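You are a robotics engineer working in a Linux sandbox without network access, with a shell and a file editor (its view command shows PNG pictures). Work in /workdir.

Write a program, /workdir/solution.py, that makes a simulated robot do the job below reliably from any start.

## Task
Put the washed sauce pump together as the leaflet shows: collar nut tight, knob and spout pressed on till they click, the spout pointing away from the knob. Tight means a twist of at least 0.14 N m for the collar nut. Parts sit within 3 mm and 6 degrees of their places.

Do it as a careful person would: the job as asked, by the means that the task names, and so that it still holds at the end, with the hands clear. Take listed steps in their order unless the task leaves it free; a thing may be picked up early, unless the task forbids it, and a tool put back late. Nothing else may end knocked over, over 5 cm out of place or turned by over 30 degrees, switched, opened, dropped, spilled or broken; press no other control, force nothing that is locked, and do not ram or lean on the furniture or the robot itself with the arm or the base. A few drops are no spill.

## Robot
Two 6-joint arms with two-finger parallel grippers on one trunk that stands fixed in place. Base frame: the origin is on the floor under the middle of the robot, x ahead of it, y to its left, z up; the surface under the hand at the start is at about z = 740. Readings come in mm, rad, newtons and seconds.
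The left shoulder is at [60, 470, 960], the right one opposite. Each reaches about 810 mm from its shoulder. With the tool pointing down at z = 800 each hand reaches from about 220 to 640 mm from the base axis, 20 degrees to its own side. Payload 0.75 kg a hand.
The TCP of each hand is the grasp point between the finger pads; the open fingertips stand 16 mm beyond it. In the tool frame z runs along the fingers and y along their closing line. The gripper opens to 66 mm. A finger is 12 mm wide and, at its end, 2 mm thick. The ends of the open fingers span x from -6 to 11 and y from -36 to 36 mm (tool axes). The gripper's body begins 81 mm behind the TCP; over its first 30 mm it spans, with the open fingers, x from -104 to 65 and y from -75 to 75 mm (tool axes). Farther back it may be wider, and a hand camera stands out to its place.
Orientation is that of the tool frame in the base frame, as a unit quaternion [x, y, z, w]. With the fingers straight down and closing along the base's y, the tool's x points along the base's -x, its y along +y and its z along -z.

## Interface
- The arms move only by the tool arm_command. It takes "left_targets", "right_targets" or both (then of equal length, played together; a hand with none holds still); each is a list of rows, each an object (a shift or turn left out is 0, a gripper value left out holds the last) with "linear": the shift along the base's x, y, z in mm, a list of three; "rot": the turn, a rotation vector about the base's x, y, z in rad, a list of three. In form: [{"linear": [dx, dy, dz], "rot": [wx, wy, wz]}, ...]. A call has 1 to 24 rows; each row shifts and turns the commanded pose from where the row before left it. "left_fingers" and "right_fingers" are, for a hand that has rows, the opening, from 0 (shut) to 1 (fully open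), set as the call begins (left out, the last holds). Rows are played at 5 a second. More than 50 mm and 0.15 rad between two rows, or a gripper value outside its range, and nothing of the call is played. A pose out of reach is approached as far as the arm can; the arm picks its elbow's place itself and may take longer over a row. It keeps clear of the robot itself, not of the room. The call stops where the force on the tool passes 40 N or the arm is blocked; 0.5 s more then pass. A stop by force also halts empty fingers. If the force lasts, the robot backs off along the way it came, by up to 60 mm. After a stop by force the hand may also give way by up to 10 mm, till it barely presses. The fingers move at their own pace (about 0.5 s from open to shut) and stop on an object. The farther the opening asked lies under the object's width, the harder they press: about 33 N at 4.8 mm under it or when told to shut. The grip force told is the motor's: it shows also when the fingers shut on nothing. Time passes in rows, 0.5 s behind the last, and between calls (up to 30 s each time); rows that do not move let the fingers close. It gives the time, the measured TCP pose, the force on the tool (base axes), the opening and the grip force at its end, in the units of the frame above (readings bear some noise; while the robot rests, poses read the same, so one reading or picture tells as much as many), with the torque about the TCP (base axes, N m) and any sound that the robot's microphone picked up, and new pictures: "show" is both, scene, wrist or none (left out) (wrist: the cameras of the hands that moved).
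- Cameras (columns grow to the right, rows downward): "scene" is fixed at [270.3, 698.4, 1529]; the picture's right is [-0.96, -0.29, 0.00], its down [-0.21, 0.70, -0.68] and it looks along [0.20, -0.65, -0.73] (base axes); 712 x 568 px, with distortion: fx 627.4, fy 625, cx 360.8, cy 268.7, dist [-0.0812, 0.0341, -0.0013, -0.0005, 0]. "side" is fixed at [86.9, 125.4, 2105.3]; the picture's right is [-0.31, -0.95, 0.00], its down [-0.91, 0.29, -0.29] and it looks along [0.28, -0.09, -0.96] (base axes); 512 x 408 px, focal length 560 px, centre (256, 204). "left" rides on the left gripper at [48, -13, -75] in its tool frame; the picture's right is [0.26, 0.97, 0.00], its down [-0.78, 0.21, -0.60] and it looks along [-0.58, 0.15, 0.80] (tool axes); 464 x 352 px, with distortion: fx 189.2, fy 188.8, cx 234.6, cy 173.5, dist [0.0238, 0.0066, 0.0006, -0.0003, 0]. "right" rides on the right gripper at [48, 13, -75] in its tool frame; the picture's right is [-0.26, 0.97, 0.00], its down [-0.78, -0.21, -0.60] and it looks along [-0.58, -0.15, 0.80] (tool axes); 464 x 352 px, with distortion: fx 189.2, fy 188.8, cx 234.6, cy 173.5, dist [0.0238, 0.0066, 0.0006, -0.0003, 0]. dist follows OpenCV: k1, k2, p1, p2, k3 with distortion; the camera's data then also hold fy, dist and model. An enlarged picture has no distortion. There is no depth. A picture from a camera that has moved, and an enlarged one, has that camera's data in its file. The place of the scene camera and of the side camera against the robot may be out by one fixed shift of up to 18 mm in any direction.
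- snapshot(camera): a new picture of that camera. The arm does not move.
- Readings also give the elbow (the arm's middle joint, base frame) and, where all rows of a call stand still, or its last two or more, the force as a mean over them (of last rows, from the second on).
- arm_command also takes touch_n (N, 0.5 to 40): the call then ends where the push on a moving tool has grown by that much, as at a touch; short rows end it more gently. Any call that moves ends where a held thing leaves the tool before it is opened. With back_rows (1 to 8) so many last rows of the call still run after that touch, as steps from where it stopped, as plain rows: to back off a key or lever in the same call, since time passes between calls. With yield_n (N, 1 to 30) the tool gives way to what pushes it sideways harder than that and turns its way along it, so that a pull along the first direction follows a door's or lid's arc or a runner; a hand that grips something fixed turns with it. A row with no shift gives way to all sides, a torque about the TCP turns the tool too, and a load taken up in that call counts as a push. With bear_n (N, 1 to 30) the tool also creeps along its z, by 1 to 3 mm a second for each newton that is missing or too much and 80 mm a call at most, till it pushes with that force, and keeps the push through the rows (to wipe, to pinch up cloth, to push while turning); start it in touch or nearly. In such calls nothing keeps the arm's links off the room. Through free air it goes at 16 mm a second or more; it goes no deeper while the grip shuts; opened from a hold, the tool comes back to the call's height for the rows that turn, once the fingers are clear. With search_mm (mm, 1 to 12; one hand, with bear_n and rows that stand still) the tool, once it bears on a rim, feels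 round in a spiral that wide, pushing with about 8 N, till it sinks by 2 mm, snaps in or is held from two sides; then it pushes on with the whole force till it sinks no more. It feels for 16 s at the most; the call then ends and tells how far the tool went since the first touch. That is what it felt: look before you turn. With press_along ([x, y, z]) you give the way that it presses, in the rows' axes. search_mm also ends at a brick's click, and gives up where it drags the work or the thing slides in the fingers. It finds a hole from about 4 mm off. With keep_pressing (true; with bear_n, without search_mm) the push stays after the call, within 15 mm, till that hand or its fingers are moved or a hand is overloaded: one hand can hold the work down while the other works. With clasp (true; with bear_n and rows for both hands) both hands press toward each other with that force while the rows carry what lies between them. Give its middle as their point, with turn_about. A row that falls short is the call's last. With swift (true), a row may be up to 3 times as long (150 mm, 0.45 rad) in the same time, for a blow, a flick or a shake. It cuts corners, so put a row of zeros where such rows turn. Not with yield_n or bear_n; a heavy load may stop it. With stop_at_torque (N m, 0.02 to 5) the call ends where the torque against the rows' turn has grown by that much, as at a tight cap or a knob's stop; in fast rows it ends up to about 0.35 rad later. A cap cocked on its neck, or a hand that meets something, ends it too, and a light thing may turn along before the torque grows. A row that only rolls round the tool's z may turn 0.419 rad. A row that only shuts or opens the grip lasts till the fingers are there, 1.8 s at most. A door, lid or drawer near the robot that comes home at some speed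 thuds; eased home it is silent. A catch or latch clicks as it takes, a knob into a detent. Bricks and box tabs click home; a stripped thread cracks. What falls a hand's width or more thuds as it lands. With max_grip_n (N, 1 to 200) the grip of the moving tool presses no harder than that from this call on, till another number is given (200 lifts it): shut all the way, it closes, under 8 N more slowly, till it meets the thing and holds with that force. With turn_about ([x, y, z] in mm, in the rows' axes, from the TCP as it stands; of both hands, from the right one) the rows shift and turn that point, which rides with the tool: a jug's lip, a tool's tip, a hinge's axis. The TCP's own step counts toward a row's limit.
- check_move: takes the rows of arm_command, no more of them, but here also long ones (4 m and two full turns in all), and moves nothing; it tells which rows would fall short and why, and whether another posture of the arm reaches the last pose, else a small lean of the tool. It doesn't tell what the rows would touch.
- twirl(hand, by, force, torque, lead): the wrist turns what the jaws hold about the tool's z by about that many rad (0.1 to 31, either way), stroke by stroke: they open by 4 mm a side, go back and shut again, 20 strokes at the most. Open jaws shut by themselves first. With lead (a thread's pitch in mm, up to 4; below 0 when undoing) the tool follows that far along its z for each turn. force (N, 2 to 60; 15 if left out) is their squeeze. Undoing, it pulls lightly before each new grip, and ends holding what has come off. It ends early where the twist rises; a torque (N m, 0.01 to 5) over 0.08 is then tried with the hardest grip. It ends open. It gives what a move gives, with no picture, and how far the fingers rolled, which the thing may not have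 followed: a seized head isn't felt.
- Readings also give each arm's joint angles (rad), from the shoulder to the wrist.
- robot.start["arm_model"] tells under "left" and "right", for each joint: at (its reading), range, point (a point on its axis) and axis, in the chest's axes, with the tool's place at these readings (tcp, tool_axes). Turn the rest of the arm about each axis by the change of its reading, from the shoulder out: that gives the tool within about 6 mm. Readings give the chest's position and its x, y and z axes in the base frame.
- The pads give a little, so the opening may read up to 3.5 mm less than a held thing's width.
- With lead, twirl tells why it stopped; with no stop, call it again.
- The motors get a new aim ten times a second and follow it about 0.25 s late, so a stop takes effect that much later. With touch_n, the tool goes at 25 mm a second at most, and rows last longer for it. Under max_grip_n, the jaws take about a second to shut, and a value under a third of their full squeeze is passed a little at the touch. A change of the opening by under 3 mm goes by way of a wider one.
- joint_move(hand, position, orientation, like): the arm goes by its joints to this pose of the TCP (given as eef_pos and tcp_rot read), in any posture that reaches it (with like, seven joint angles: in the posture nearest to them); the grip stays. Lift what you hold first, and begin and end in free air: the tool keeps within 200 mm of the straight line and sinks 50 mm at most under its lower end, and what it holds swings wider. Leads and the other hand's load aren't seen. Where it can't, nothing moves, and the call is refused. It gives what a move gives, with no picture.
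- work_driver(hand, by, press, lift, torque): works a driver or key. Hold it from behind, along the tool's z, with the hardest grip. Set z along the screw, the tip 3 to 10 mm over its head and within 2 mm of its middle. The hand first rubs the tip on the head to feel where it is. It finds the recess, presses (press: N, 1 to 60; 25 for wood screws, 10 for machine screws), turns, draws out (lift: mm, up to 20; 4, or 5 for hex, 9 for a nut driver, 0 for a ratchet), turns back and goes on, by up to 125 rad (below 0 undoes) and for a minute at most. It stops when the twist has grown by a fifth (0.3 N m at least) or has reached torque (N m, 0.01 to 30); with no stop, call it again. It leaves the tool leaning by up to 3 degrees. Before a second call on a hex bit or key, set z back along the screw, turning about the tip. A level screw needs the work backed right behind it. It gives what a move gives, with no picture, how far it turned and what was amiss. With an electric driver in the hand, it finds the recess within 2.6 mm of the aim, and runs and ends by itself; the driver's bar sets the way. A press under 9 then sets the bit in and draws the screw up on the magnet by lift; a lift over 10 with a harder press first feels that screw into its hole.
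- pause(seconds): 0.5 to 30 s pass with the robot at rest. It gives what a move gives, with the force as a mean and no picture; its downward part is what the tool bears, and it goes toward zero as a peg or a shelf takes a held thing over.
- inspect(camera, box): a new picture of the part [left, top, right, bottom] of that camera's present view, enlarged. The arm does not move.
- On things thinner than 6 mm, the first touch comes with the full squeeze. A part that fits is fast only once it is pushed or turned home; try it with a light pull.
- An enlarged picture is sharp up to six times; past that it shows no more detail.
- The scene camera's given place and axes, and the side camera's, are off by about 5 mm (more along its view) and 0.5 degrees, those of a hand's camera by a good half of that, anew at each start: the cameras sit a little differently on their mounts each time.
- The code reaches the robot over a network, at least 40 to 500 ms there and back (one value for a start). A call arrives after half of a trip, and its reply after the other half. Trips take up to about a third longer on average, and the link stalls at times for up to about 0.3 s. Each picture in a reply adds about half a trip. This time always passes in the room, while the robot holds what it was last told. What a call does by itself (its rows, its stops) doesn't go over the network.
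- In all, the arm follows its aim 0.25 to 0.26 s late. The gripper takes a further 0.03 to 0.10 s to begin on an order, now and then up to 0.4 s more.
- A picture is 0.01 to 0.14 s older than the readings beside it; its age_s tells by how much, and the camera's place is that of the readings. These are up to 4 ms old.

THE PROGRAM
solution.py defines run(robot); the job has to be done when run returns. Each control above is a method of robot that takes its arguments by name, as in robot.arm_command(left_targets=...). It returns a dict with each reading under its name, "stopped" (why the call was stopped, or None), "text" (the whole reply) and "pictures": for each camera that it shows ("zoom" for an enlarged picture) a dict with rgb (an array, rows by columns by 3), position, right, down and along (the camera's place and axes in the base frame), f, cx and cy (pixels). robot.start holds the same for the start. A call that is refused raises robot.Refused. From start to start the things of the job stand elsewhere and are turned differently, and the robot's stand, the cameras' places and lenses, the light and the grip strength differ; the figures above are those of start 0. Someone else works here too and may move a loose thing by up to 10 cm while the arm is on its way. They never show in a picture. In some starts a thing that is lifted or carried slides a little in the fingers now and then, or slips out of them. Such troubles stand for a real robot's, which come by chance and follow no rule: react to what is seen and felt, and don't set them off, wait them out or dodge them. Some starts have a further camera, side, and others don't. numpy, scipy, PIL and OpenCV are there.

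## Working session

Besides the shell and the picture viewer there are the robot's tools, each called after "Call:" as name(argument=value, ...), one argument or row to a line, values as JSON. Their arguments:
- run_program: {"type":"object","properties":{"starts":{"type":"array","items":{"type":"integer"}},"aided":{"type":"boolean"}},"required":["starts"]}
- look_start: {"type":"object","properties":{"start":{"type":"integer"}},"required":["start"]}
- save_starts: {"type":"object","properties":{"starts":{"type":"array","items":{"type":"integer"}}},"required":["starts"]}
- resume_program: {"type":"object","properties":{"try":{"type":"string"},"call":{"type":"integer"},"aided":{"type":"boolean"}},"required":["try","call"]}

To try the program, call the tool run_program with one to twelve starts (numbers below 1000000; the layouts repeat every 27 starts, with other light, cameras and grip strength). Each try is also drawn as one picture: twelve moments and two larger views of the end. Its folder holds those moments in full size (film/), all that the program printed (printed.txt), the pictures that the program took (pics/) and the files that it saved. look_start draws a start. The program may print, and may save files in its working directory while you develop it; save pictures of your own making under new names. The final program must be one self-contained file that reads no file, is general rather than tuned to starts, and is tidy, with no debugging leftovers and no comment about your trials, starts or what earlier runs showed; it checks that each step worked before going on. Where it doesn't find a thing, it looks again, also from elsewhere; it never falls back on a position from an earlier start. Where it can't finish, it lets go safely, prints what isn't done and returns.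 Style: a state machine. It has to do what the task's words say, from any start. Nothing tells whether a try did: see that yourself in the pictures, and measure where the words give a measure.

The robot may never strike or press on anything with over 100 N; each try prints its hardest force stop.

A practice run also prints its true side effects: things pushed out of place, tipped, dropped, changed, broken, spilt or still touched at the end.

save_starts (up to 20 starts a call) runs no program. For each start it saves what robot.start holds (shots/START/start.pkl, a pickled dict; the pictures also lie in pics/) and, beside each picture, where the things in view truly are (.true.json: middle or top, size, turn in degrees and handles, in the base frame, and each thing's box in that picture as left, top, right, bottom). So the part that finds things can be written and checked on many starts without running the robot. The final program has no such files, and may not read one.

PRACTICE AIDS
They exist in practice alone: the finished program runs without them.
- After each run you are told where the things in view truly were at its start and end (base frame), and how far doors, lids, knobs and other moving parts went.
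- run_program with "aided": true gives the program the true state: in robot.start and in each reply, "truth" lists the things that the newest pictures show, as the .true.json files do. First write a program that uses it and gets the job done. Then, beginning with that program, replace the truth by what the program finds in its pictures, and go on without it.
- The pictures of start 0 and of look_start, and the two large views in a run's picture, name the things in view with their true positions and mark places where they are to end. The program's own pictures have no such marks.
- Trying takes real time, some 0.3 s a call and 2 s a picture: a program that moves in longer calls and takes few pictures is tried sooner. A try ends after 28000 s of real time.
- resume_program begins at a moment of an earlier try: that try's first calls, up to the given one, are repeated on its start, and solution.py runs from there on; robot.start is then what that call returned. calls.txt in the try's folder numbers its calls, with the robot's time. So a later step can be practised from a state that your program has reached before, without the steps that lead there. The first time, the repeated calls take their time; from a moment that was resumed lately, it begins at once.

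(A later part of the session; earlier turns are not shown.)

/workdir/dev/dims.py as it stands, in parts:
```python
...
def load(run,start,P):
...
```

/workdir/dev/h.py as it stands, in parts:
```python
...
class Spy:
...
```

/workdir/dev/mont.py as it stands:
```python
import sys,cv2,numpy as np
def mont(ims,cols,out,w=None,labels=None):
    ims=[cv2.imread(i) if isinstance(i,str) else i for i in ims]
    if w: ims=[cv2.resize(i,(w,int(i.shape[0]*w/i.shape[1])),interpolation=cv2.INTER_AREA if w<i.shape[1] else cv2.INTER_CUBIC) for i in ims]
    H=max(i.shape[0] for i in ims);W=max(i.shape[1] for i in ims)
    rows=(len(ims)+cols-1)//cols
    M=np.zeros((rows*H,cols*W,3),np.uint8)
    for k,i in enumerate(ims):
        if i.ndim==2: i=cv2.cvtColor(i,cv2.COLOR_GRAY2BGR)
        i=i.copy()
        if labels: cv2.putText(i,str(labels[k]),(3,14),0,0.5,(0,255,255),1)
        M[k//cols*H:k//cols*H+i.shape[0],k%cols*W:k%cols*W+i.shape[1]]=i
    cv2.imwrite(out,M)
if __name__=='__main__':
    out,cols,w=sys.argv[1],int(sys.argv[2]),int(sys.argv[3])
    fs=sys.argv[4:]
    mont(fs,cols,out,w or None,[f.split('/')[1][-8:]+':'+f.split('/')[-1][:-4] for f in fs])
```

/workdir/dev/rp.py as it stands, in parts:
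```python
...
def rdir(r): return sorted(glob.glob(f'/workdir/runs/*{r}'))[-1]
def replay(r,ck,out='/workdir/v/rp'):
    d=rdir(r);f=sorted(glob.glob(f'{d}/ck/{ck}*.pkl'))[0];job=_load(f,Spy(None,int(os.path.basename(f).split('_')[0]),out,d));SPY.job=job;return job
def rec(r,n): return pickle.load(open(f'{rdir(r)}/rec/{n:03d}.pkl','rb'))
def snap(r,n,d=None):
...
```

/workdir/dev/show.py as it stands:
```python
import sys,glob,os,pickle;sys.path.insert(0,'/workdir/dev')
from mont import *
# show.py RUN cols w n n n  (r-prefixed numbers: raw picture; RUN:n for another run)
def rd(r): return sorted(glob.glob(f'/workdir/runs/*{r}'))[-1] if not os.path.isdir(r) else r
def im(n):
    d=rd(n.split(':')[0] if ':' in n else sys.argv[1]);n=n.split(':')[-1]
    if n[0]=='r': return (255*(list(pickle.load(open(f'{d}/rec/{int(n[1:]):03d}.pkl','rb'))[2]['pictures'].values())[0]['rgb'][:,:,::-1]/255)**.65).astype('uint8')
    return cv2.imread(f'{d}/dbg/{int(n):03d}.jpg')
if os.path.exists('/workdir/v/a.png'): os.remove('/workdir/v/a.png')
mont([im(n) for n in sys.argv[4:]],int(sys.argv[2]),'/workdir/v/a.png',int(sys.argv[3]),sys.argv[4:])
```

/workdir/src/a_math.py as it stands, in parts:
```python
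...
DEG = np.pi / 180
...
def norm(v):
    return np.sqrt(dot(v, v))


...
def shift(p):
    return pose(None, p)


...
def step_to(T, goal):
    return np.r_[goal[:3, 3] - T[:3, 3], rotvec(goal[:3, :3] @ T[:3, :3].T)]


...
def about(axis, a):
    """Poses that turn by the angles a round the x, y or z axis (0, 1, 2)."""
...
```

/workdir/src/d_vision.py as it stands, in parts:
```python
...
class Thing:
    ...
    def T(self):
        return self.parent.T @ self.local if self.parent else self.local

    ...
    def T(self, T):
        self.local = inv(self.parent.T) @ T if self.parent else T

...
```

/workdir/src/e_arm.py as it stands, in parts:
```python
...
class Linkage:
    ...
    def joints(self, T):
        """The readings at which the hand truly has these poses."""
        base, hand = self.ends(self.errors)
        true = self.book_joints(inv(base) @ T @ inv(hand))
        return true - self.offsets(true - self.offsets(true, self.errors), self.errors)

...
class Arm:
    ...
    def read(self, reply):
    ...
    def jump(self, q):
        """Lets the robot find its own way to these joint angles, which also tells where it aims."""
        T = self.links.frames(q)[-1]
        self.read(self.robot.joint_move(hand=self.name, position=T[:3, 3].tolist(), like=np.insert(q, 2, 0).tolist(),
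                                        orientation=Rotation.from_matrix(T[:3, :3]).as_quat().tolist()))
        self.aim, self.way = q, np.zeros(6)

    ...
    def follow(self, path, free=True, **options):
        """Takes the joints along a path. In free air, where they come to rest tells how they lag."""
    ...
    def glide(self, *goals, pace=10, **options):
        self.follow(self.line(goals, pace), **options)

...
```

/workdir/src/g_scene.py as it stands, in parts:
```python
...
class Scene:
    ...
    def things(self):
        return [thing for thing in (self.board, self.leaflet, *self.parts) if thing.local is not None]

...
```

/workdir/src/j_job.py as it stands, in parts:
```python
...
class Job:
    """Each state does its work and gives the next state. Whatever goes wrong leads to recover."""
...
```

Call:
run_program(
  starts=[2,5,9],
  aided=true,
)

```text
start 2: the program ran to its end; ended at 305 s after 197 calls; force stops 0; side effects: none; picture: runs/016_start2/film.png
truly, at the start (base frame, mm): pump body middle [577.0, -174.0, 808.0], turned 25.0 degrees; jar lid middle [535.0, 307.0, 768.0], turned -74.0 degrees; valve ball middle [390.0, -42.0, 766.0], turned 90.0 degrees; valve ball middle [390.0, -95.0, 766.0], turned 90.0 degrees; pump spring middle [350.0, 54.0, 774.0], turned 142.0 degrees; pump plunger middle [309.0, -15.0, 787.0], turned 157.0 degrees; portion ring middle [472.0, -222.0, 758.0], turned -150.0 degrees; portion ring middle [425.0, -168.0, 758.0], turned -93.0 degrees; collar nut middle [310.0, 190.0, 754.0], turned -157.0 degrees; plunger knob middle [410.0, 183.0, 764.0], turned -119.0 degrees; pump spout middle [464.0, -77.0, 764.0], turned -30.0 degrees; sauce jar middle [525.0, 50.0, 799.0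], turned -90.0 degrees; draining board middle [475.0, 50.0, 757.0], turned -90.0 degrees; folded teal t-shirt middle [478.0, -514.0, 769.0], turned -89.0 degrees; folded teal t-shirt middle [495.0, -509.0, 749.0], turned -91.0 degrees
truly, at the end (base frame, mm): pump body middle [526.0, 52.0, 816.0], turned -90.0 degrees; jar lid middle [526.0, 51.0, 856.0], turned -90.0 degrees; valve ball middle [390.0, -42.0, 766.0], turned 90.0 degrees; pump spring middle [350.0, 54.0, 774.0], turned 142.0 degrees; pump plunger middle [309.0, -15.0, 787.0], turned 157.0 degrees; portion ring middle [472.0, -222.0, 758.0], turned -150.0 degrees; portion ring middle [425.0, -168.0, 758.0], turned -93.0 degrees; collar nut middle [310.0, 190.0, 754.0], turned -157.0 degrees; plunger knob middle [410.0, 183.0, 764.0], turned -119.0 degrees; pump spout middle [464.0, -77.0, 764.0], turned -30.0 degrees; draining board middle [475.0, 50.0, 757.0], turned -90.0 degrees; sauce jar middle [525.0, 50.0, 799.0], turned -90.0 degrees; folded teal t-shirt middle [478.0, -514.0, 769.0], turned -89.0 degrees; leaflet middle [793.0, 123.0, 873.0], turned -102.0 degrees; folded teal t-shirt middle [495.0, -509.0, 749.0], turned -91.0 degrees
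TROUBLES ball

start 5: the program ran to its end; ended at 466 s after 282 calls; force stops 0; side effects: none; picture: runs/016_start5/film.png
truly, at the start (base frame, mm): pump body middle [577.0, -229.0, 808.0], turned -73.0 degrees; jar lid middle [593.0, 206.0, 768.0], turned 28.0 degrees; valve ball middle [390.0, -92.0, 766.0], turned 90.0 degrees; valve ball middle [390.0, -145.0, 766.0], turned 90.0 degrees; pump spring middle [444.0, 345.0, 764.0], turned 80.0 degrees; pump plunger middle [352.0, 100.0, 799.0], turned -128.0 degrees; portion ring middle [443.0, 291.0, 758.0], turned 80.0 degrees; portion ring middle [346.0, -204.0, 758.0], turned 127.0 degrees; collar nut middle [298.0, 39.0, 754.0], turned -121.0 degrees; plunger knob middle [341.0, 195.0, 763.0], turned 123.0 degrees; pump spout middle [471.0, -229.0, 764.0], turned 145.0 degrees; sauce jar middle [525.0, 0.0, 799.0], turned -90.0 degrees; draining board middle [475.0, 0.0, 757.0], turned -90.0 degrees
truly, at the end (base frame, mm): pump body middle [525.0, 1.0, 816.0], turned -91.0 degrees; jar lid middle [526.0, 0.0, 856.0], turned -90.0 degrees; valve ball middle [390.0, -92.0, 766.0], turned 90.0 degrees; valve ball middle [526.0, 25.0, 787.0], turned 124.0 degrees; pump spring middle [444.0, 345.0, 764.0], turned 80.0 degrees; pump plunger middle [352.0, 100.0, 799.0], turned -128.0 degrees; portion ring middle [443.0, 291.0, 758.0], turned 80.0 degrees; portion ring middle [346.0, -204.0, 758.0], turned 127.0 degrees; collar nut middle [298.0, 39.0, 754.0], turned -121.0 degrees; plunger knob middle [341.0, 195.0, 763.0], turned 123.0 degrees; pump spout middle [471.0, -229.0, 764.0], turned 145.0 degrees; folded teal t-shirt middle [478.0, -564.0, 769.0], turned -89.0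 degrees; folded teal t-shirt middle [495.0, -559.0, 749.0], turned -91.0 degrees; red napkin middle [386.0, 456.0, 765.0], its own corners [[406.0, 443.0, 743.0], [313.0, 536.0, 743.0], [307.0, 493.0, 743.0], [382.0, 408.0, 743.0]], 24% lying open; draining board middle [475.0, 0.0, 757.0], turned -90.0 degrees; sauce jar middle [525.0, 0.0, 799.0], turned -90.0 degrees
TROUBLES ball

start 9: the program ran to its end; ended at 381 s after 247 calls; force stops 0; side effects: none; picture: runs/016_start9/film.png
truly, at the start (base frame, mm): pump body middle [626.0, -260.0, 808.0], turned -79.0 degrees; jar lid middle [608.0, 220.0, 768.0], turned -5.0 degrees; valve ball middle [440.0, -92.0, 766.0], turned 90.0 degrees; valve ball middle [440.0, -145.0, 766.0], turned 90.0 degrees; pump spring middle [351.0, 157.0, 762.0], turned 9.0 degrees; pump plunger middle [486.0, 203.0, 799.0], turned 41.0 degrees; portion ring middle [463.0, 262.0, 758.0], turned -46.0 degrees; portion ring middle [502.0, -254.0, 758.0], turned 30.0 degrees; collar nut middle [388.0, -147.0, 766.0], turned -116.0 degrees; plunger knob middle [394.0, 268.0, 763.0], turned 167.0 degrees; pump spout middle [392.0, -246.0, 762.0], turned 66.0 degrees; draining board middle [525.0, 0.0, 757.0], turned -90.0 degrees; sauce jar middle [575.0, 0.0, 799.0], turned -90.0 degrees; red napkin middle [436.0, 456.0, 765.0], its own corners [[456.0, 443.0, 743.0], [363.0, 536.0, 743.0], [357.0, 494.0, 743.0], [431.0, 409.0, 743.0]], 24% lying open
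truly, at the end (base frame, mm): pump body middle [575.0, 0.0, 816.0], turned -90.0 degrees; jar lid middle [575.0, -1.0, 856.0], turned -89.0 degrees; valve ball middle [440.0, -92.0, 766.0], turned 90.0 degrees; valve ball middle [575.0, 24.0, 787.0], turned -135.0 degrees; pump spring middle [351.0, 157.0, 762.0], turned 9.0 degrees; pump plunger middle [486.0, 203.0, 799.0], turned 41.0 degrees; portion ring middle [463.0, 262.0, 758.0], turned -46.0 degrees; portion ring middle [502.0, -254.0, 758.0], turned 30.0 degrees; collar nut middle [388.0, -147.0, 766.0], turned -116.0 degrees; plunger knob middle [394.0, 268.0, 763.0], turned 167.0 degrees; pump spout middle [392.0, -246.0, 762.0], turned 66.0 degrees; red napkin middle [436.0, 456.0, 765.0], its own corners [[456.0, 443.0, 743.0], [363.0, 536.0, 743.0], [357.0, 494.0, 743.0], [431.0, 409.0, 743.0]], 24% lying open; blue marker peg middle [693.0, 475.0, 760.0], turned -90.0 degrees; blue glass cloth middle [591.0, 583.0, 765.0], its own corners [[521.0, 584.0, 745.0], [560.0, 521.0, 743.0], [644.0, 532.0, 743.0], [577.0, 605.0, 743.0]], 23% lying open; parts holder middle [707.0, 515.0, 754.0], turned -90.0 degrees; caddy divider middle [724.0, 515.0, 779.0], turned -90.0 degrees
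TROUBLES ball
```

```bash
cd /workdir; dev/lg 016_start5 0 200 "settle|track|grip|find "; dev/lg 016_start2 | grep -E "inside|TROUBLE|explained|loose"; dev/lg 016_start9 | grep -E "inside|TROUBLE|explained|loose"
```

```text
 0 SURVEY t=0
 15 PLAN pump body t=4
 15 pick 2.24 right 23
 15 true [577 -229 808] t0 y-73 mine [576. -237. 808.]
 15 APPROACH pump body t=4
 17 fingers 0.64 [-3.9 -1. 4.3][-0. 0.2 -0.]
 17 orient 0.78 [4.1 -12.4 -1.][2. 0.3 -1.3] at [498. -311. 983.] pitch 31
 19 orient 0.88 [-3.2 5.7 1.7][-0.9 -0.3 -0.4] at [565. -272. 922.] pitch 30
 20 loose pump body 0.69 [0.6 -0. 0.2][0.1 0.2 -0.]
 20 explained 78.91
 20 loose pump body 0.25 [0.4 -2.1 0.1][0.1 0. 1.9]
 20 explained -22.98
 20 pick 2.30 right 23
 20 TAKE pump body right t=34
 27 CARRY pump body right t=42
 29 orient 0.90 [3. 1.5 -1.2][-0.4 0.3 -0.4] at [523. -34. 995.] pitch 30
 29 PUT pump body right t=48
 53 lower 8.24 F [-6. -8.2 5.4]
 53 TROUBLE the pump body doesn't go down
 53 true [525 1 823] t5 y-92 mine [529. -7. 823.]
 53 RECOVER pump body right t=72
 54 CARRY pump body right t=74
 56 orient 0.86 [-0.6 0.5 -1.1][-0.2 -0.6 -0.2] at [520. -36. 984.] pitch 31
 56 PUT pump body right t=76
 72 lower 2.77 F [0. 0.4 1.5]
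 74 CHECK pump body right t=95
 75 TRUE [525, 0, 799.0] -90.00 | body [0 1] z760 t0 y-91
 75 NEXT_STEP pump body right t=95
 75 PLAN lid right t=95
 75 pick 4.00 left 3
 75 true [593 206 768] t0 y28 mine [592. 198. 769.]
 75 APPROACH lid right t=95
 81 fingers 0.60 [-4.6 -0.3 1.6][0.2 0.1 -0.2]
 81 orient 0.68 [0.4 -6.9 -0.7][-1.1 1.5 1.1] at [483. 189. 947.] pitch -1
 83 orient 0.74 [-2.3 -0. -1.4][0.2 -0.4 -0.4] at [521. 168. 846.] pitch -1
 84 loose lid 0.83 [-0.3 -0.2 -0.6][0.8 0.9 -0.2]
 84 explained 62.39
 84 loose lid 0.61 [0.2 -0. 0.2][-0.1 0.3 0.]
 84 explained 31.54
 84 pick 4.09 left 3
 84 TAKE lid left t=116
 90 CARRY lid left t=124
 90 RELAY [534. 187. 752.]
 92 orient 0.75 [0. -1.1 -0.8][0.4 -0.6 -0.5] at [485. 240. 823.] pitch 1
 92 PUT lid left t=128
 94 lower 2.87 F [-1.3 0. 6.4]
 96 PLAN lid left t=136
 96 pick 0.44 left 3
 96 true [536 197 768] t0 y-44 mine [534. 187. 768.]
 96 APPROACH lid left t=136
 98 orient 0.77 [1. -0.5 -0.4][1.2 -0.1 0.5] at [471. 226. 843.] pitch 23
 99 loose lid 0.77 [0.7 -0. 0.5][0.9 0.2 0.7]
 99 explained 60.66
 99 loose lid 0.55 [-0.1 -0.1 0.1][-0.1 0. 0.1]
 99 explained 30.98
 99 pick 0.47 left 3
 99 TAKE lid left t=138
105 CARRY lid left t=146
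107 orient 0.70 [3.4 2.7 -2.8][-0.2 -0.1 -0.1] at [527. 71. 924.] pitch 22
107 PUT lid left t=151
121 lower 0.50 F [2.1 -1.6 4.3]
123 CHECK lid left t=169
124 TRUE [525, 0, 799.0] -90.00 | body [0 1] z760 t0 y-91 | lid [1 0] z840 t0 y-90
124 NEXT_STEP lid left t=169
124 PLAN ball left t=169
124 pick 0.88 right 14
124 true [390 -92 766] t0 y90 [390 -145 766] t0 y90 mine [390. -154. 766.]
124 APPROACH ball left t=169
130 orient 0.82 [-1.6 1.1 0.3][0. -0.1 0.1] at [386. -149. 838.] pitch 0
131 loose ball 0.86 [-0.5 -0.1 -1.2][-0.3 -0.3 3.7]
131 explained 17.05
131 pick 1.14 right 14
131 TAKE ball right t=186
139 CARRY ball right t=197
142 orient 0.81 [2.8 -1. -0.][0.5 -1.1 -1.5] at [522. 17. 911.] pitch 62
142 PUT ball right t=205
163 lower 4.61 F [4.5 9.7 -3.1]
164 ! heard: thud
165 CHECK ball right t=228
168 orient 0.78 [-0.3 -0.8 1.9][-0.2 0.3 0.] at [516. 27. 916.] pitch -37
169 inside 0.00 0.86
169 TROUBLE the ball doesn't sit in its place
169 true [390 -92 766] t0 y90 [526 25 787] t101 y124 mine None
169 TRUE [525, 0, 799.0] -90.00 | body [0 1] z760 t0 y-91 | lid [1 0] z840 t0 y-90 | ball [1 25] z778 t101 y124
169 RECOVER ball right t=237
170 SURVEY ball right t=241
186 SEARCH ball t=250
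189 orient 0.89 [0.5 -1. 2.3][-0.1 0.1 0.4] at [552. 99. 896.] pitch -53
195 orient 0.88 [-0. 0.6 1.][-0.3 -0. 0.1] at [549. -119. 895.] pitch -52
200 orient 0.84 [-0.2 -0.3 0.4][-0.3 -0. 0.2] at [382. 103. 912.] pitch 15
 18 loose pump body 0.49 [-0.1 1.3 -0.7][-0.4 0.6 -0.6]
 18 explained 39.38
 18 loose pump body 0.27 [1.2 0.2 0.2][1.1 0.7 2.6]
 18 explained 4.96
 39 loose pump body 0.69 [2.9 0.7 -0.5][0.3 -0.5 -0.3]
 39 explained 70.55
 39 loose pump body 0.29 [0.7 -1.2 1.8][-2. 1.2 1.6]
 39 explained -9.24
 72 loose lid 0.83 [1.1 -0.4 -0.][0.3 0.8 -0.]
 72 explained 59.74
 72 loose lid 0.61 [-0.1 -0.1 0.4][0.1 0.4 0.1]
 72 explained 35.73
100 loose ball 0.85 [1.2 -1.1 -1.3][-0.3 -0.2 7.1]
100 explained 12.65
138 inside 0.00 0.74
138 TROUBLE the ball doesn't sit in its place
159 loose ball 0.69 [-0.1 -2. -0.3][3.4 3.7 0.4]
159 explained 6.05
161 TROUBLE the ball is no longer in front of the hand
179 loose ball -0.00 [-0.2 0.7 -0.3][0.1 -0.4 -3.5]
179 explained 0.00
179 TROUBLE the ball is not where it was
197 loose ball -0.00 [-0.4 0.6 -0.1][-2.5 2.7 0.1]
197 explained 0.00
197 TROUBLE the ball is not where it was
 23 loose pump body 0.74 [0.2 0.2 -0.3][0.1 0.5 0.]
 23 explained 72.24
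 23 loose pump body 0.26 [-0.2 0.8 2.7][4.3 -2.1 -0.3]
 23 explained -6.25
 47 TROUBLE the pump is not where it was
 59 loose pump body 0.53 [0.5 -3.8 2.1][-0.3 0.1 -0.]
 59 explained 47.46
 59 loose pump body 0.27 [-0.2 -2.4 -1.8][-0.5 0.9 -4.9]
 59 explained 2.64
115 loose lid 0.80 [1. 0.7 -0.5][0.5 0.1 0.4]
115 explained 60.69
115 loose lid 0.61 [0.1 0.3 -0.2][-0.1 -0.2 -0.2]
115 explained 33.41
147 loose ball 0.86 [0.2 0.2 -0.6][-0.7 0.2 -2.4]
147 explained 15.40
175 inside 0.00 0.69
175 TROUBLE the ball doesn't sit in its place
198 loose ball 0.27 [-6. 2.2 2.8][15.6 -8.9 29.5]
198 explained 11.44
201 loose ball 0.76 [1.5 -1.6 -0.6][0.5 8.9 -1.4]
201 explained 8.25
203 TROUBLE the ball is no longer in front of the hand
225 loose ball -0.00 [0.9 0.7 -0.4][-1.1 -9. -5.]
225 explained 0.00
225 TROUBLE the ball is not where it was
247 loose ball 0.27 [-0.6 0.2 -0.1][0.4 -0.3 -5.8]
247 explained -2.65
247 TROUBLE the ball is not where it was
```

```bash
cd /workdir && python3 dev/show.py 016_start5 3 440 169 016_start2:r138 016_start9:r175 016_start2:18 016_start2:159 016_start9:47; dev/lg 016_start5 29 72; dev/lg 016_start5 131 164;  dev/lg 016_start9 23 60 "settle"
```

```text
 29 orient 0.90 [3. 1.5 -1.2][-0.4 0.3 -0.4] at [523. -34. 995.] pitch 30
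 29 track pump body 0.81 [-2.9 -0.7 -4.3][-0.5 1.9 0.2]
 29 track jar 0.80 [0.5 0.5 0.6][0. -0. 0.4]
 29 PUT pump body right t=48
 32 settle 3 [-0.1 -0.2 -1.4]
 33 track pump body 0.72 [0.5 0.3 -0.1][0.2 -0.4 0.1]
 33 track jar 0.70 [-2.4 -0.2 -0.6][0. 0.1 -0.6]
 36 settle 3 [0.7 -0. 0.2]
 37 track pump body 0.73 [0.1 0. 0.1][0.1 -0.1 -0.1]
 37 track jar 0.75 [0.3 0.4 -0.4][-0.2 0.1 0.1]
 41 settle 4 [-0.2 -0.5 -1.2]
 42 track pump body 0.76 [-0. -0.1 0.1][-0. -0.1 0.1]
 42 track jar 0.73 [0.6 -0.5 -0.4][-0.3 -0. -0.4]
 46 settle 4 [1.7 0.7 3.4]
 47 track pump body 0.65 [-0.1 0. -0.1][0. 0.2 -0.1]
 47 track jar 0.52 [1.5 -1.5 -0.9][-0.1 -0.1 0.6]
 50 settle 3 [0.1 -0.1 -1.7]
 51 track pump body 0.65 [-0. -0. -0.][-0. 0. -0.]
 51 track jar 0.73 [0.6 0.6 1.3][-0. 0. -1.6]
 53 lower 8.24 F [-6. -8.2 5.4]
 53 TROUBLE the pump body doesn't go down
 53 true [525 1 823] t5 y-92 mine [529. -7. 823.]
 53 RECOVER pump body right t=72
 54 CARRY pump body right t=74
 56 orient 0.86 [-0.6 0.5 -1.1][-0.2 -0.6 -0.2] at [520. -36. 984.] pitch 31
 56 track pump body 0.76 [-9.7 -2. 0.3][-1.1 5.3 -0.4]
 56 track jar 0.75 [1.8 -0.3 -0.5][0.1 -0. 0.7]
 56 PUT pump body right t=76
 58 settle 2 [0.2 -0.3 2.3]
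 59 track pump body 0.74 [-0.1 -0.3 -0.][-0.2 -0. -0.2]
 59 track jar 0.73 [-0.6 0.9 -0.1][0. 0. -0.1]
 60 settle 1 [0.4 -0.1 0.9]
 61 track pump body 0.78 [0.3 0.1 -0.1][-0. 0. 0.3]
 61 track jar 0.73 [0.2 0. 0.7][0. -0.3 0.3]
 63 settle 2 [0.2 0.5 2.3]
 64 track pump body 0.71 [0.2 -0. 0.2][0. -0.4 -0.3]
 64 track jar 0.48 [-0.2 0.4 -0.4][-0.3 -0.1 -0.8]
 65 settle 1 [-0.3 0.3 -0.2]
 66 track pump body 0.67 [-0.1 -0.1 -0.][-0.1 0.1 -0.1]
 66 track jar 0.70 [-2.1 -0.4 0.4][0. 0.2 -0.3]
 67 settle 1 [-0.5 0.2 -2.7]
 68 track pump body 0.71 [0.1 0.1 -0.][0. -0. 0.1]
 68 track jar 0.65 [-2.7 0. -0.7][0.2 0.2 -1.1]
 69 settle 1 [0.5 0.1 -0.6]
 70 track pump body 0.68 [-0.1 -0. 0.1][0. -0.1 -0.1]
 70 track jar 0.67 [0.6 0.6 0.1][0.1 -0. -0.3]
 72 lower 2.77 F [0. 0.4 1.5]
131 loose ball 0.86 [-0.5 -0.1 -1.2][-0.3 -0.3 3.7]
131 explained 17.05
131 pick 1.14 right 14
131 TAKE ball right t=186
132 settle 1 [-0.4 2.2 0.5]
133 track ball 0.95 [-0.4 0.7 0.5][-0. 0. -0.]
136 settle 3 [0.6 -0.1 0.]
137 grip 12.80 12.30 [-0. 0.4 -0.7] F [-3.2 -4.8 3.1]
139 track ball 0.93 [0.1 -0. 2.2][6.8 2.7 -1.7]
139 CARRY ball right t=197
142 orient 0.81 [2.8 -1. -0.][0.5 -1.1 -1.5] at [522. 17. 911.] pitch 62
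142 track ball 0.88 [2.9 0.5 -0.1][1.1 -0.5 1.2]
142 track jar 0.82 [1. -0.5 0.4][-0.2 -0.7 -0.9]
142 PUT ball right t=205
144 settle 2 [0.3 -0.2 1.6]
145 track ball 0.92 [-1.6 -0.3 -0.][-0.1 0.7 -0.]
145 track jar 0.82 [0. 0.3 0.2][0. -0.1 -0.6]
149 settle 4 [-1.2 -1.1 -4.]
150 track ball 0.91 [-0.1 -0. -0.][0. -0. 0.]
150 track jar 0.79 [-0.8 0.2 -0.9][0.2 0.3 0.2]
154 settle 4 [0.5 0.7 0.7]
155 track ball 0.91 [-0.3 -0. 0.][-0. 0.2 -0.]
155 track jar 0.74 [0.1 -1.5 -1.][-0.2 0.1 -0.1]
159 settle 4 [-0.3 0.1 0.8]
160 track ball 0.93 [-0. 0. 0.][0. -0. 0.]
160 track jar 0.75 [0.3 1.7 2.1][0.2 0.1 0.4]
161 settle 1 [0.2 -0.4 -1.8]
162 track ball 0.91 [-0.2 -0. -0.][-1.5 -0.1 -0.]
162 track jar 0.84 [-0.6 -0.2 -0.4][-0.1 -0.1 -0.1]
163 lower 4.61 F [4.5 9.7 -3.1]
164 ! heard: thud
164 grip 29.50 0.00 [-0.3 -1.3 -1.4] F [-2.1 -2.4 0.]
 23 loose pump body 0.74 [0.2 0.2 -0.3][0.1 0.5 0.]
 23 explained 72.24
 23 loose pump body 0.26 [-0.2 0.8 2.7][4.3 -2.1 -0.3]
 23 explained -6.25
 23 pick 4.14 right 23
 23 TAKE pump body right t=39
 25 track pump body 0.87 [-0.1 0.2 0.4][0. -0. 0.2]
 27 grip 22.00 28.80 [0.6 -0.9 0.1] F [-6.8 -1.3 1.5]
 29 track pump body 0.77 [0.9 -0.4 0.2][-0.2 -0.2 -0.1]
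 29 CARRY pump body right t=48
 34 orient 0.84 [-1.2 0.7 -0.3][0.2 0.2 0.3] at [567. -36. 984.] pitch -37
 34 track pump body 0.57 [-2. 0.9 0.8][0.8 0.7 0.1]
 34 track pump body 0.61 [2.4 8.7 -0.5][4.7 -2.3 -3.]
 34 track jar 0.54 [0.3 0. 1.1][0.3 -0.3 1.]
 34 PUT pump body right t=68
 37 track pump body 0.50 [1.6 -0.9 0.2][0.2 -1.4 -0.]
 37 track pump body 0.56 [37.5 2.5 10.5][1.4 -20.9 1.1]
 37 track jar 0.53 [-0.4 0.3 -1.1][0.2 0.1 0.2]
 42 track pump body 0.48 [-2.2 -0.2 1.3][0.1 0.4 0.4]
 42 track pump body 0.58 [46.4 8.6 7.][2.9 -25.2 1.6]
 42 track jar 0.73 [4.3 2.3 0.2][0.3 -0.2 -0.1]
 47 track pump body 0.56 [-7.1 -3. 0.2][-1.7 3.2 0.6]
 47 track pump body 0.54 [-0.2 0.7 0.7][0.4 0.1 0.3]
 47 track jar 0.32 [0.6 -1.2 0.6][-0.2 -0.2 0.5]
 47 TROUBLE the pump is not where it was
 47 true [597 8 914] t20 y-89 mine [577. -6. 913.]
 47 RECOVER pump body right t=83
 48 CARRY pump body right t=85
 50 orient 0.77 [4.4 2.4 -1.1][-0.1 1. -0.] at [581. -34. 977.] pitch -39
 50 track pump body 0.59 [-4. -2.3 -1.3][-1.6 4. -1.6]
 50 track pump body 0.69 [51.6 18.2 6.4][8.8 -28.6 1.2]
 50 track jar 0.69 [-2.9 -0.4 -0.4][0. 0.6 -0.2]
 50 CARRY pump body right t=86
 50 RELAY [436. 8. 752.]
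 52 orient 0.82 [-4.3 -0.5 -0.2][-0.3 -1.1 0.] at [424. -27. 901.] pitch -16
 52 track pump body 0.80 [-4.9 -1.3 2.7][-0.7 2.9 -0.9]
 52 PUT pump body right t=93
 54 lower 1.35 F [-1.1 -0.5 -1.]
 55 grip 39.00 0.00 [0.1 0.1 -0.2] F [-1.9 -2.3 0.9]
 56 PLAN pump body right t=100
 56 pick 2.33 right 32
 56 true [436 11 808] t0 y-90 mine [436. 8. 808.]
 56 APPROACH pump body right t=100
 58 orient 0.78 [0.4 0.9 1.7][0.1 -0. -0.1] at [395. 21. 904.] pitch -60
 59 loose pump body 0.53 [0.5 -3.8 2.1][-0.3 0.1 -0.]
 59 explained 47.46
 59 loose pump body 0.27 [-0.2 -2.4 -1.8][-0.5 0.9 -4.9]
 59 explained 2.64
 59 pick 2.39 right 32
 59 TAKE pump body right t=105
```

View /workdir/v/a.png

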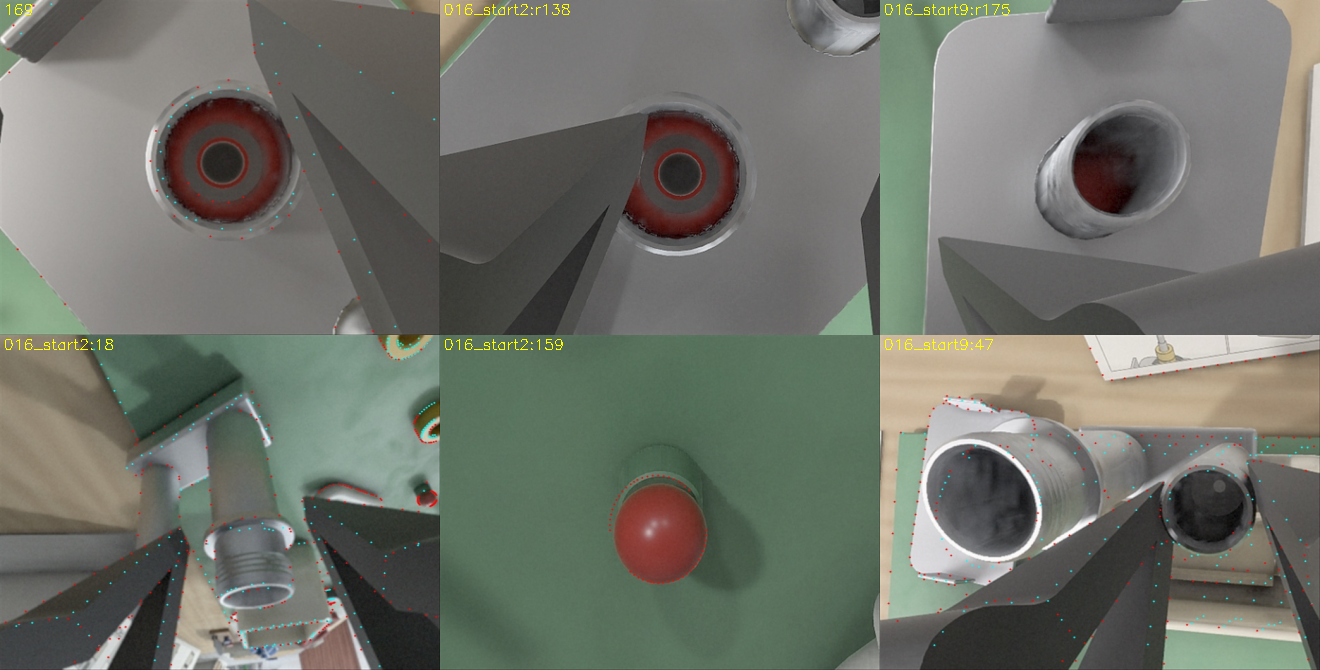

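```bash
cd /workdir && python3 dev/show.py 016_start5 2 696 47 51 016_start9:29 016_start9:37; python3 - <<'E'
exec(open('/workdir/dev/rp.py').read())
np.set_printoptions(precision=2)
for n in range(27,35):
    nm,k,r=rec('016_start9',n)
    print(n,nm,r.get('right_joint angles'),[(t['centre'],t['tilt'],t['yaw']) for t in r.get('truth') or [] if 'body' in t['name']])
for n in (29,33,37,42,47,51,52,53,56,70):
    nm,k,r=rec('016_start5',n)
    o=[(t['centre'],t['tilt'],t['yaw']) for t in r.get('truth') or [] if 'body' in t['name']]
    if 'pictures' in r and r['pictures']:
        v=snap('016_start5',n);b=v.things['pump body'];j=v.things['jar'];print(n,o,b.middle-j.middle+(525,0,799),b.T[:2,2]/DEG,j.T[:2,2]/DEG,j.middle)
    else: print(n,o,r['right_wrist_force'])
E
```

```text
27 arm_command [0.255, 0.586, 0.0, 1.541, 0.342, 0.377, 2.768] [([626.0, -260.0, 808.0], 0, -79.0)]
28 arm_command [0.253, 0.524, 0.0, 1.497, 0.279, 0.487, 2.834] [([626.0, -260.0, 848.0], 0, -79.0)]
29 inspect None [([626.0, -260.0, 849.0], 0, -79.0)]
30 arm_command [0.403, 0.483, 0.0, 1.29, 0.117, 0.651, 1.379] [([645.0, -228.0, 930.0], 57, 21.0)]
31 arm_command [0.569, 0.583, 0.0, 1.023, -0.077, 0.848, -0.199] [([652.0, -146.0, 970.0], 34, 123.0)]
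32 arm_command [0.735, 0.682, 0.0, 0.756, -0.265, 1.035, -1.789] [([623.0, -25.0, 1017.0], 36, -125.0)]
33 arm_command [0.805, 0.843, 0.0, 0.628, -0.339, 1.114, -2.459] [([587.0, 8.0, 937.0], 19, -89.0)]
34 snapshot None [([587.0, 8.0, 937.0], 19, -89.0)]
29 [([522.0, 5.0, 935.0], 1, -90.0)] [523.6    5.15 933.24] [1.56 0.75] [-0.27  0.11] [524.72  -7.94 800.53]
33 [([524.0, 1.0, 914.0], 1, -90.0)] [527.06   1.37 912.67] [-0.91 -0.17] [-0.24  0.07] [522.65  -7.79 799.68]
37 [([522.0, 1.0, 912.0], 1, -91.0)] [523.04   0.26 911.48] [-0.4  -0.24] [-0.16  0.14] [523.57  -6.76 798.73]
42 [([523.0, 3.0, 912.0], 1, -90.0)] [524.46   1.88 911.75] [-0.25  0.1 ] [-0.16  0.46] [523.89  -6.98 798.77]
47 [([523.0, 1.0, 836.0], 1, -91.0)] [523.89   0.83 835.12] [0.38 1.  ] [0.52 0.7 ] [522.93  -8.04 797.37]
51 [([524.0, 1.0, 838.0], 1, -90.0)] [525.2    0.57 837.75] [0.62 0.78] [0.71 0.7 ] [522.71  -7.44 798.76]
52 [([522.0, -1.0, 825.0], 3, -92.0)] [-5.6, -7.2, 5.7]
53 [([525.0, 1.0, 823.0], 5, -92.0)] [-6.0, -8.2, 5.4]
56 [([517.0, 0.0, 926.0], 6, -92.0)] [518.15   0.12 924.47] [5.87 2.52] [0.7  0.62] [524.43  -7.53 798.44]
70 [([522.0, 4.0, 839.0], 0, -93.0)] [524.66   0.62 837.3 ] [ 0.26 -0.48] [0.69 0.4 ] [520.85  -4.79 798.93]
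```

View /workdir/v/a.png

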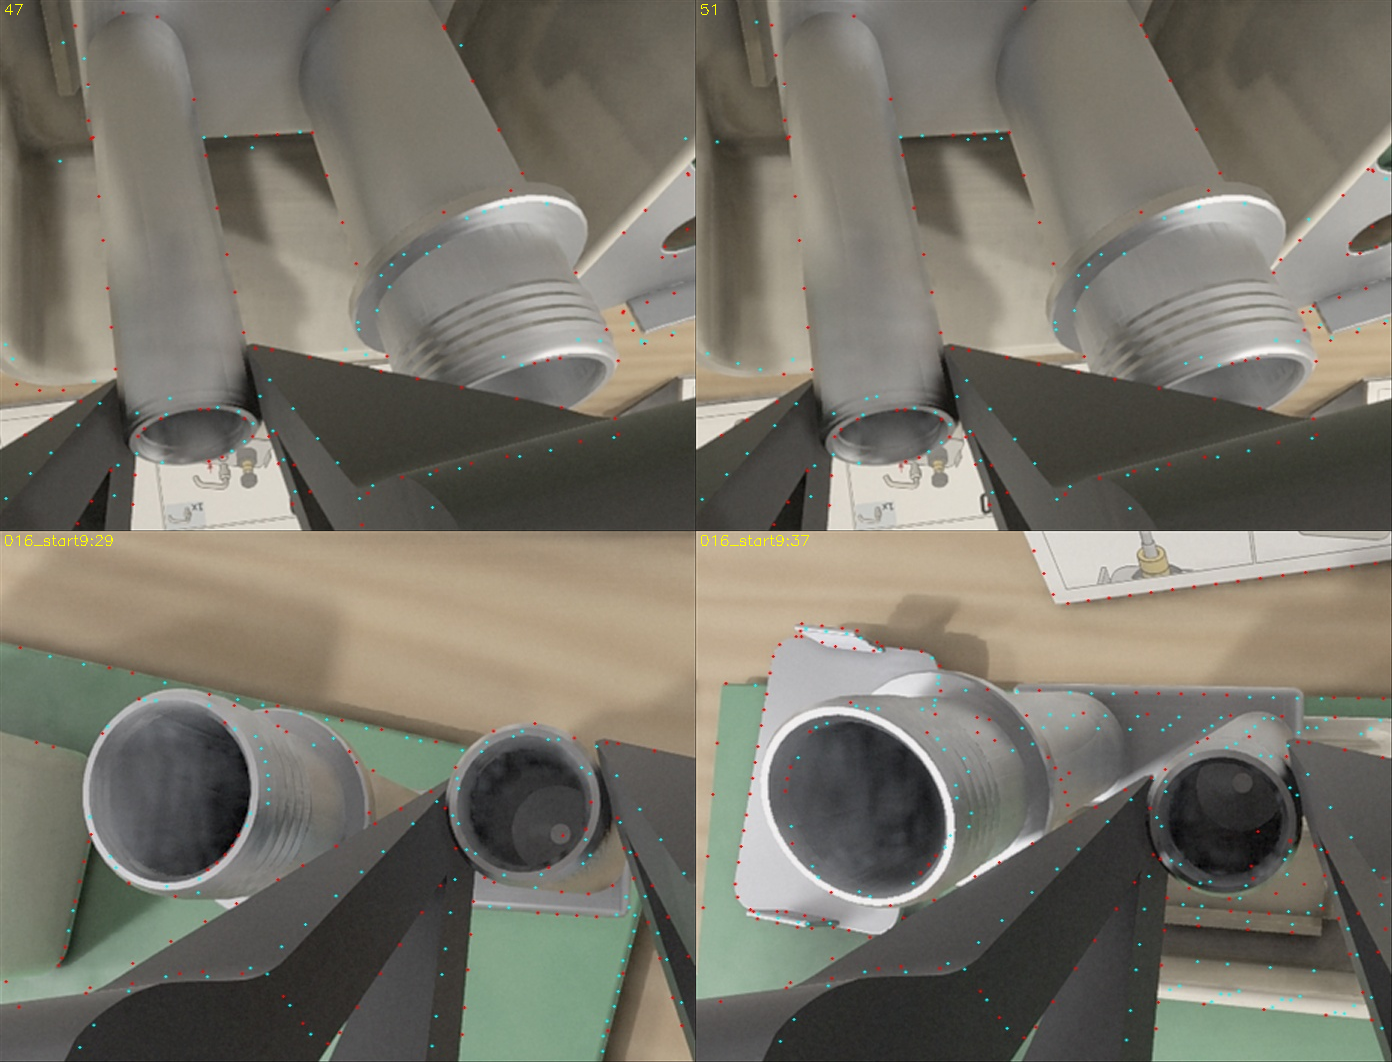

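```bash
cd /workdir && cat > dev/x_side.py <<'E'
rng=np.random.default_rng(1);out={}
def side_move(A,goal,back):
    q=A.links.joints(goal);d=A.links.joints(shift(-10*Z)@goal)-q
    return q,d
for A in job.arms:
    A.jump(A.home)
    for pos,p,yaw in((( 525,25,900),30,0),((575,0,900),55,30),((450,0,850),10,60)):
        base=shift(pos)@about(2,A.side*(45-yaw)*DEG)@about(1,np.pi-p*DEG)
        q=A.links.joints(base);A.follow(np.linspace(A.q,q,14)[1:])
        for rep in range(3):
          for mode in 'ABC':
            goal=shift(rng.normal(size=3)*4)@base
            A.glide(shift(rng.normal(size=3)*20+60*Z)@goal,shift(np.r_[rng.normal(size=2)*3,25])@goal,pace=25)
            e=[]
            qg=A.links.joints(goal);way=np.sign(A.links.joints(shift(-10*Z)@goal)-qg)
            for it in range(5):
                if it==3: goal=shift(np.r_[rng.normal(size=2)*1.3,0])@goal
                qg=A.links.joints(goal)
                if mode=='A': A.glide(goal)
                elif mode=='B': A.glide(shift(9*Z)@goal,goal,pace=5)
                else:
                    d=way*np.array([.004,.015,.025,.02,.025,.02]);d=np.where(abs(d)>0,A.links.joints(shift(-8*Z)@goal)-qg+d*.4,0)
                    A.follow(np.array([qg-d,qg-d,qg-d/2,qg]))
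                e.append(norm(step_to(A.hand.T,goal)[:2]))
            T=A.hand.T;g2=shift(-8*Z)@goal
            A.glide(g2,pace=4,free=False);e+=[norm(step_to(A.hand.T,g2)[:2]),abs(step_to(T,goal)[2]),abs(step_to(A.hand.T,g2)[2])]
            out.setdefault(mode,[]).append(e)
    A.follow(np.linspace(A.q,A.home,14)[1:])
np.set_printoptions(precision=2)
for m,e in out.items(): print(m,np.sqrt(np.mean(np.square(e),0)),np.max(e,0))
E
echo '{"stop":"survey","then":"x_side.py"}' > dev/cfg.json
```

```text
(no output)
```

Call:
run_program(
  starts=[5,9],
  aided=true,
)

```text
start 5: the program ran to its end; ended at 225 s after 147 calls; force stops 1, the hardest at 40 N; side effects: pump jar is still touched; picture: runs/017_start5/film.png
truly, at the start (base frame, mm): pump body middle [577.0, -229.0, 808.0], turned -73.0 degrees; jar lid middle [593.0, 206.0, 768.0], turned 28.0 degrees; valve ball middle [390.0, -92.0, 766.0], turned 90.0 degrees; valve ball middle [390.0, -145.0, 766.0], turned 90.0 degrees; pump spring middle [444.0, 345.0, 764.0], turned 80.0 degrees; pump plunger middle [352.0, 100.0, 799.0], turned -128.0 degrees; portion ring middle [443.0, 291.0, 758.0], turned 80.0 degrees; portion ring middle [346.0, -204.0, 758.0], turned 127.0 degrees; collar nut middle [298.0, 39.0, 754.0], turned -121.0 degrees; plunger knob middle [341.0, 195.0, 763.0], turned 123.0 degrees; pump spout middle [471.0, -229.0, 764.0], turned 145.0 degrees; sauce jar middle [525.0, 0.0, 799.0], turned -90.0 degrees; draining board middle [475.0, 0.0, 757.0], turned -90.0 degrees
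truly, at the end (base frame, mm): pump body middle [577.0, -229.0, 808.0], turned -73.0 degrees; jar lid middle [593.0, 206.0, 768.0], turned 28.0 degrees; valve ball middle [390.0, -92.0, 766.0], turned 90.0 degrees; valve ball middle [390.0, -145.0, 766.0], turned 90.0 degrees; pump spring middle [444.0, 345.0, 764.0], turned 80.0 degrees; pump plunger middle [352.0, 100.0, 799.0], turned -128.0 degrees; portion ring middle [443.0, 291.0, 758.0], turned 80.0 degrees; portion ring middle [346.0, -204.0, 758.0], turned 127.0 degrees; collar nut middle [298.0, 39.0, 754.0], turned -121.0 degrees; plunger knob middle [341.0, 195.0, 763.0], turned 123.0 degrees; pump spout middle [472.0, -229.0, 764.0], turned 145.0 degrees; sauce jar middle [502.0, 8.0, 799.0], turned -73.0 degrees; draining board middle [475.0, 0.0, 757.0], turned -90.0 degrees; leaflet middle [841.0, -28.0, 873.0], turned -86.0 degrees
FAILED

start 9: the program ran to its end; ended at 637 s after 388 calls; force stops 0; side effects: none; picture: runs/017_start9/film.png
truly, at the start (base frame, mm): pump body middle [626.0, -260.0, 808.0], turned -79.0 degrees; jar lid middle [608.0, 220.0, 768.0], turned -5.0 degrees; valve ball middle [440.0, -92.0, 766.0], turned 90.0 degrees; valve ball middle [440.0, -145.0, 766.0], turned 90.0 degrees; pump spring middle [351.0, 157.0, 762.0], turned 9.0 degrees; pump plunger middle [486.0, 203.0, 799.0], turned 41.0 degrees; portion ring middle [463.0, 262.0, 758.0], turned -46.0 degrees; portion ring middle [502.0, -254.0, 758.0], turned 30.0 degrees; collar nut middle [388.0, -147.0, 766.0], turned -116.0 degrees; plunger knob middle [394.0, 268.0, 763.0], turned 167.0 degrees; pump spout middle [392.0, -246.0, 762.0], turned 66.0 degrees; draining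 board middle [525.0, 0.0, 757.0], turned -90.0 degrees; sauce jar middle [575.0, 0.0, 799.0], turned -90.0 degrees; red napkin middle [436.0, 456.0, 765.0], its own corners [[456.0, 443.0, 743.0], [363.0, 536.0, 743.0], [357.0, 494.0, 743.0], [431.0, 409.0, 743.0]], 24% lying open
truly, at the end (base frame, mm): pump body middle [626.0, -260.0, 808.0], turned -79.0 degrees; jar lid middle [608.0, 220.0, 768.0], turned -5.0 degrees; valve ball middle [440.0, -92.0, 766.0], turned 90.0 degrees; valve ball middle [440.0, -145.0, 766.0], turned 90.0 degrees; pump spring middle [351.0, 157.0, 762.0], turned 9.0 degrees; pump plunger middle [486.0, 203.0, 799.0], turned 41.0 degrees; portion ring middle [463.0, 262.0, 758.0], turned -46.0 degrees; portion ring middle [502.0, -254.0, 758.0], turned 30.0 degrees; collar nut middle [388.0, -147.0, 766.0], turned -116.0 degrees; plunger knob middle [394.0, 268.0, 763.0], turned 167.0 degrees; pump spout middle [392.0, -246.0, 762.0], turned 66.0 degrees; red napkin middle [436.0, 456.0, 765.0], its own corners [[456.0, 443.0, 743.0], [363.0, 536.0, 743.0], [357.0, 494.0, 743.0], [431.0, 409.0, 743.0]], 24% lying open
A [2.87 2.65 3.06 2.94 2.97 2.25 3.34 3.48] [ 6.88  7.26  7.83  9.17 10.37  6.64  9.44  8.08]
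B [3.15 3.55 3.06 3.59 2.77 3.53 4.97 5.3 ] [ 9.1  11.36  9.6  12.35 10.14 12.82 13.28 14.72]
C [2.04 2.53 2.38 3.17 3.37 3.45 6.84 6.93] [ 5.4   6.71  5.79 11.17 12.03 13.49 20.79 20.73]
```

```bash
cd /workdir && cat > /tmp/r.py <<'E'
exec(open('/workdir/dev/rp.py').read())
d=rdir('017_start9');sp=Spy(None,0,'/workdir/v/rp',d);sp.start=pickle.load(open(d+'/start.pkl','rb'));job=Job(sp)
s=open('/workdir/dev/x_side.py').read().replace("out.setdefault(mode,[])","out.setdefault((A.name[0],pos[0],mode,str(A.q.round(1))[:30]if 0 else ''),[])").replace("        for rep in range(3):","        print(q)\n        for rep in range(3):").replace(",np.max(e,0))",")")
exec(s)
E
python3 /tmp/r.py
```

```text
[ 0.8  0.8  1.   0.   0.8 -0. ]
[ 0.9  0.9  1.  -0.9  0.6  1.2]
[ 0.9  1.1  0.4 -0.2  1.6  1.2]
[ 0.8  1.   0.7 -0.   1.   0. ]
[ 0.9  0.9  1.  -0.9  0.6  1.2]
[ 0.9  1.1  0.4 -0.2  1.6  1.2]
('l', 525, 'A', '') [2.54 1.26 1.21 0.6  1.02 1.07 1.28 2.01]
('l', 525, 'B', '') [1.31 1.37 0.61 1.65 0.59 0.49 0.75 0.98]
('l', 525, 'C', '') [1.44 1.48 1.47 0.89 1.41 0.8  0.54 0.69]
('l', 575, 'A', '') [1.06 0.81 1.35 2.37 1.24 1.12 1.31 3.64]
('l', 575, 'B', '') [1.38 1.48 0.99 1.55 0.81 0.55 1.55 1.1 ]
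('l', 575, 'C', '') [0.91 1.18 1.32 1.45 1.55 0.96 0.65 0.28]
('l', 450, 'A', '') [2.98 4.32 5.23 5.82 6.1  4.04 5.65 4.27]
('l', 450, 'B', '') [2.72 2.1  1.05 0.77 1.4  2.46 5.27 8.17]
('l', 450, 'C', '') [0.76 1.93 0.8  1.67 1.6  1.5  5.89 3.52]
('r', 525, 'A', '') [0.99 1.24 1.37 2.25 1.83 0.99 1.77 2.26]
('r', 525, 'B', '') [1.1  0.52 1.01 1.21 0.69 0.84 2.57 2.06]
('r', 525, 'C', '') [1.28 1.72 1.32 1.53 1.62 2.08 1.84 3.18]
('r', 575, 'A', '') [0.78 0.74 0.72 0.61 0.4  0.51 0.34 1.17]
('r', 575, 'B', '') [1.42 1.13 0.94 1.05 0.93 0.89 0.74 0.43]
('r', 575, 'C', '') [1.15 0.73 0.82 1.22 1.2  1.3  1.37 0.5 ]
('r', 450, 'A', '') [5.59 4.37 4.83 2.59 3.09 3.23 5.32 5.54]
('r', 450, 'B', '') [ 6.71  8.1   7.19  8.31  6.46  8.17 10.49  9.75]
('r', 450, 'C', '') [ 4.32  5.25  5.21  7.13  7.56  7.85 15.5  16.28]
```

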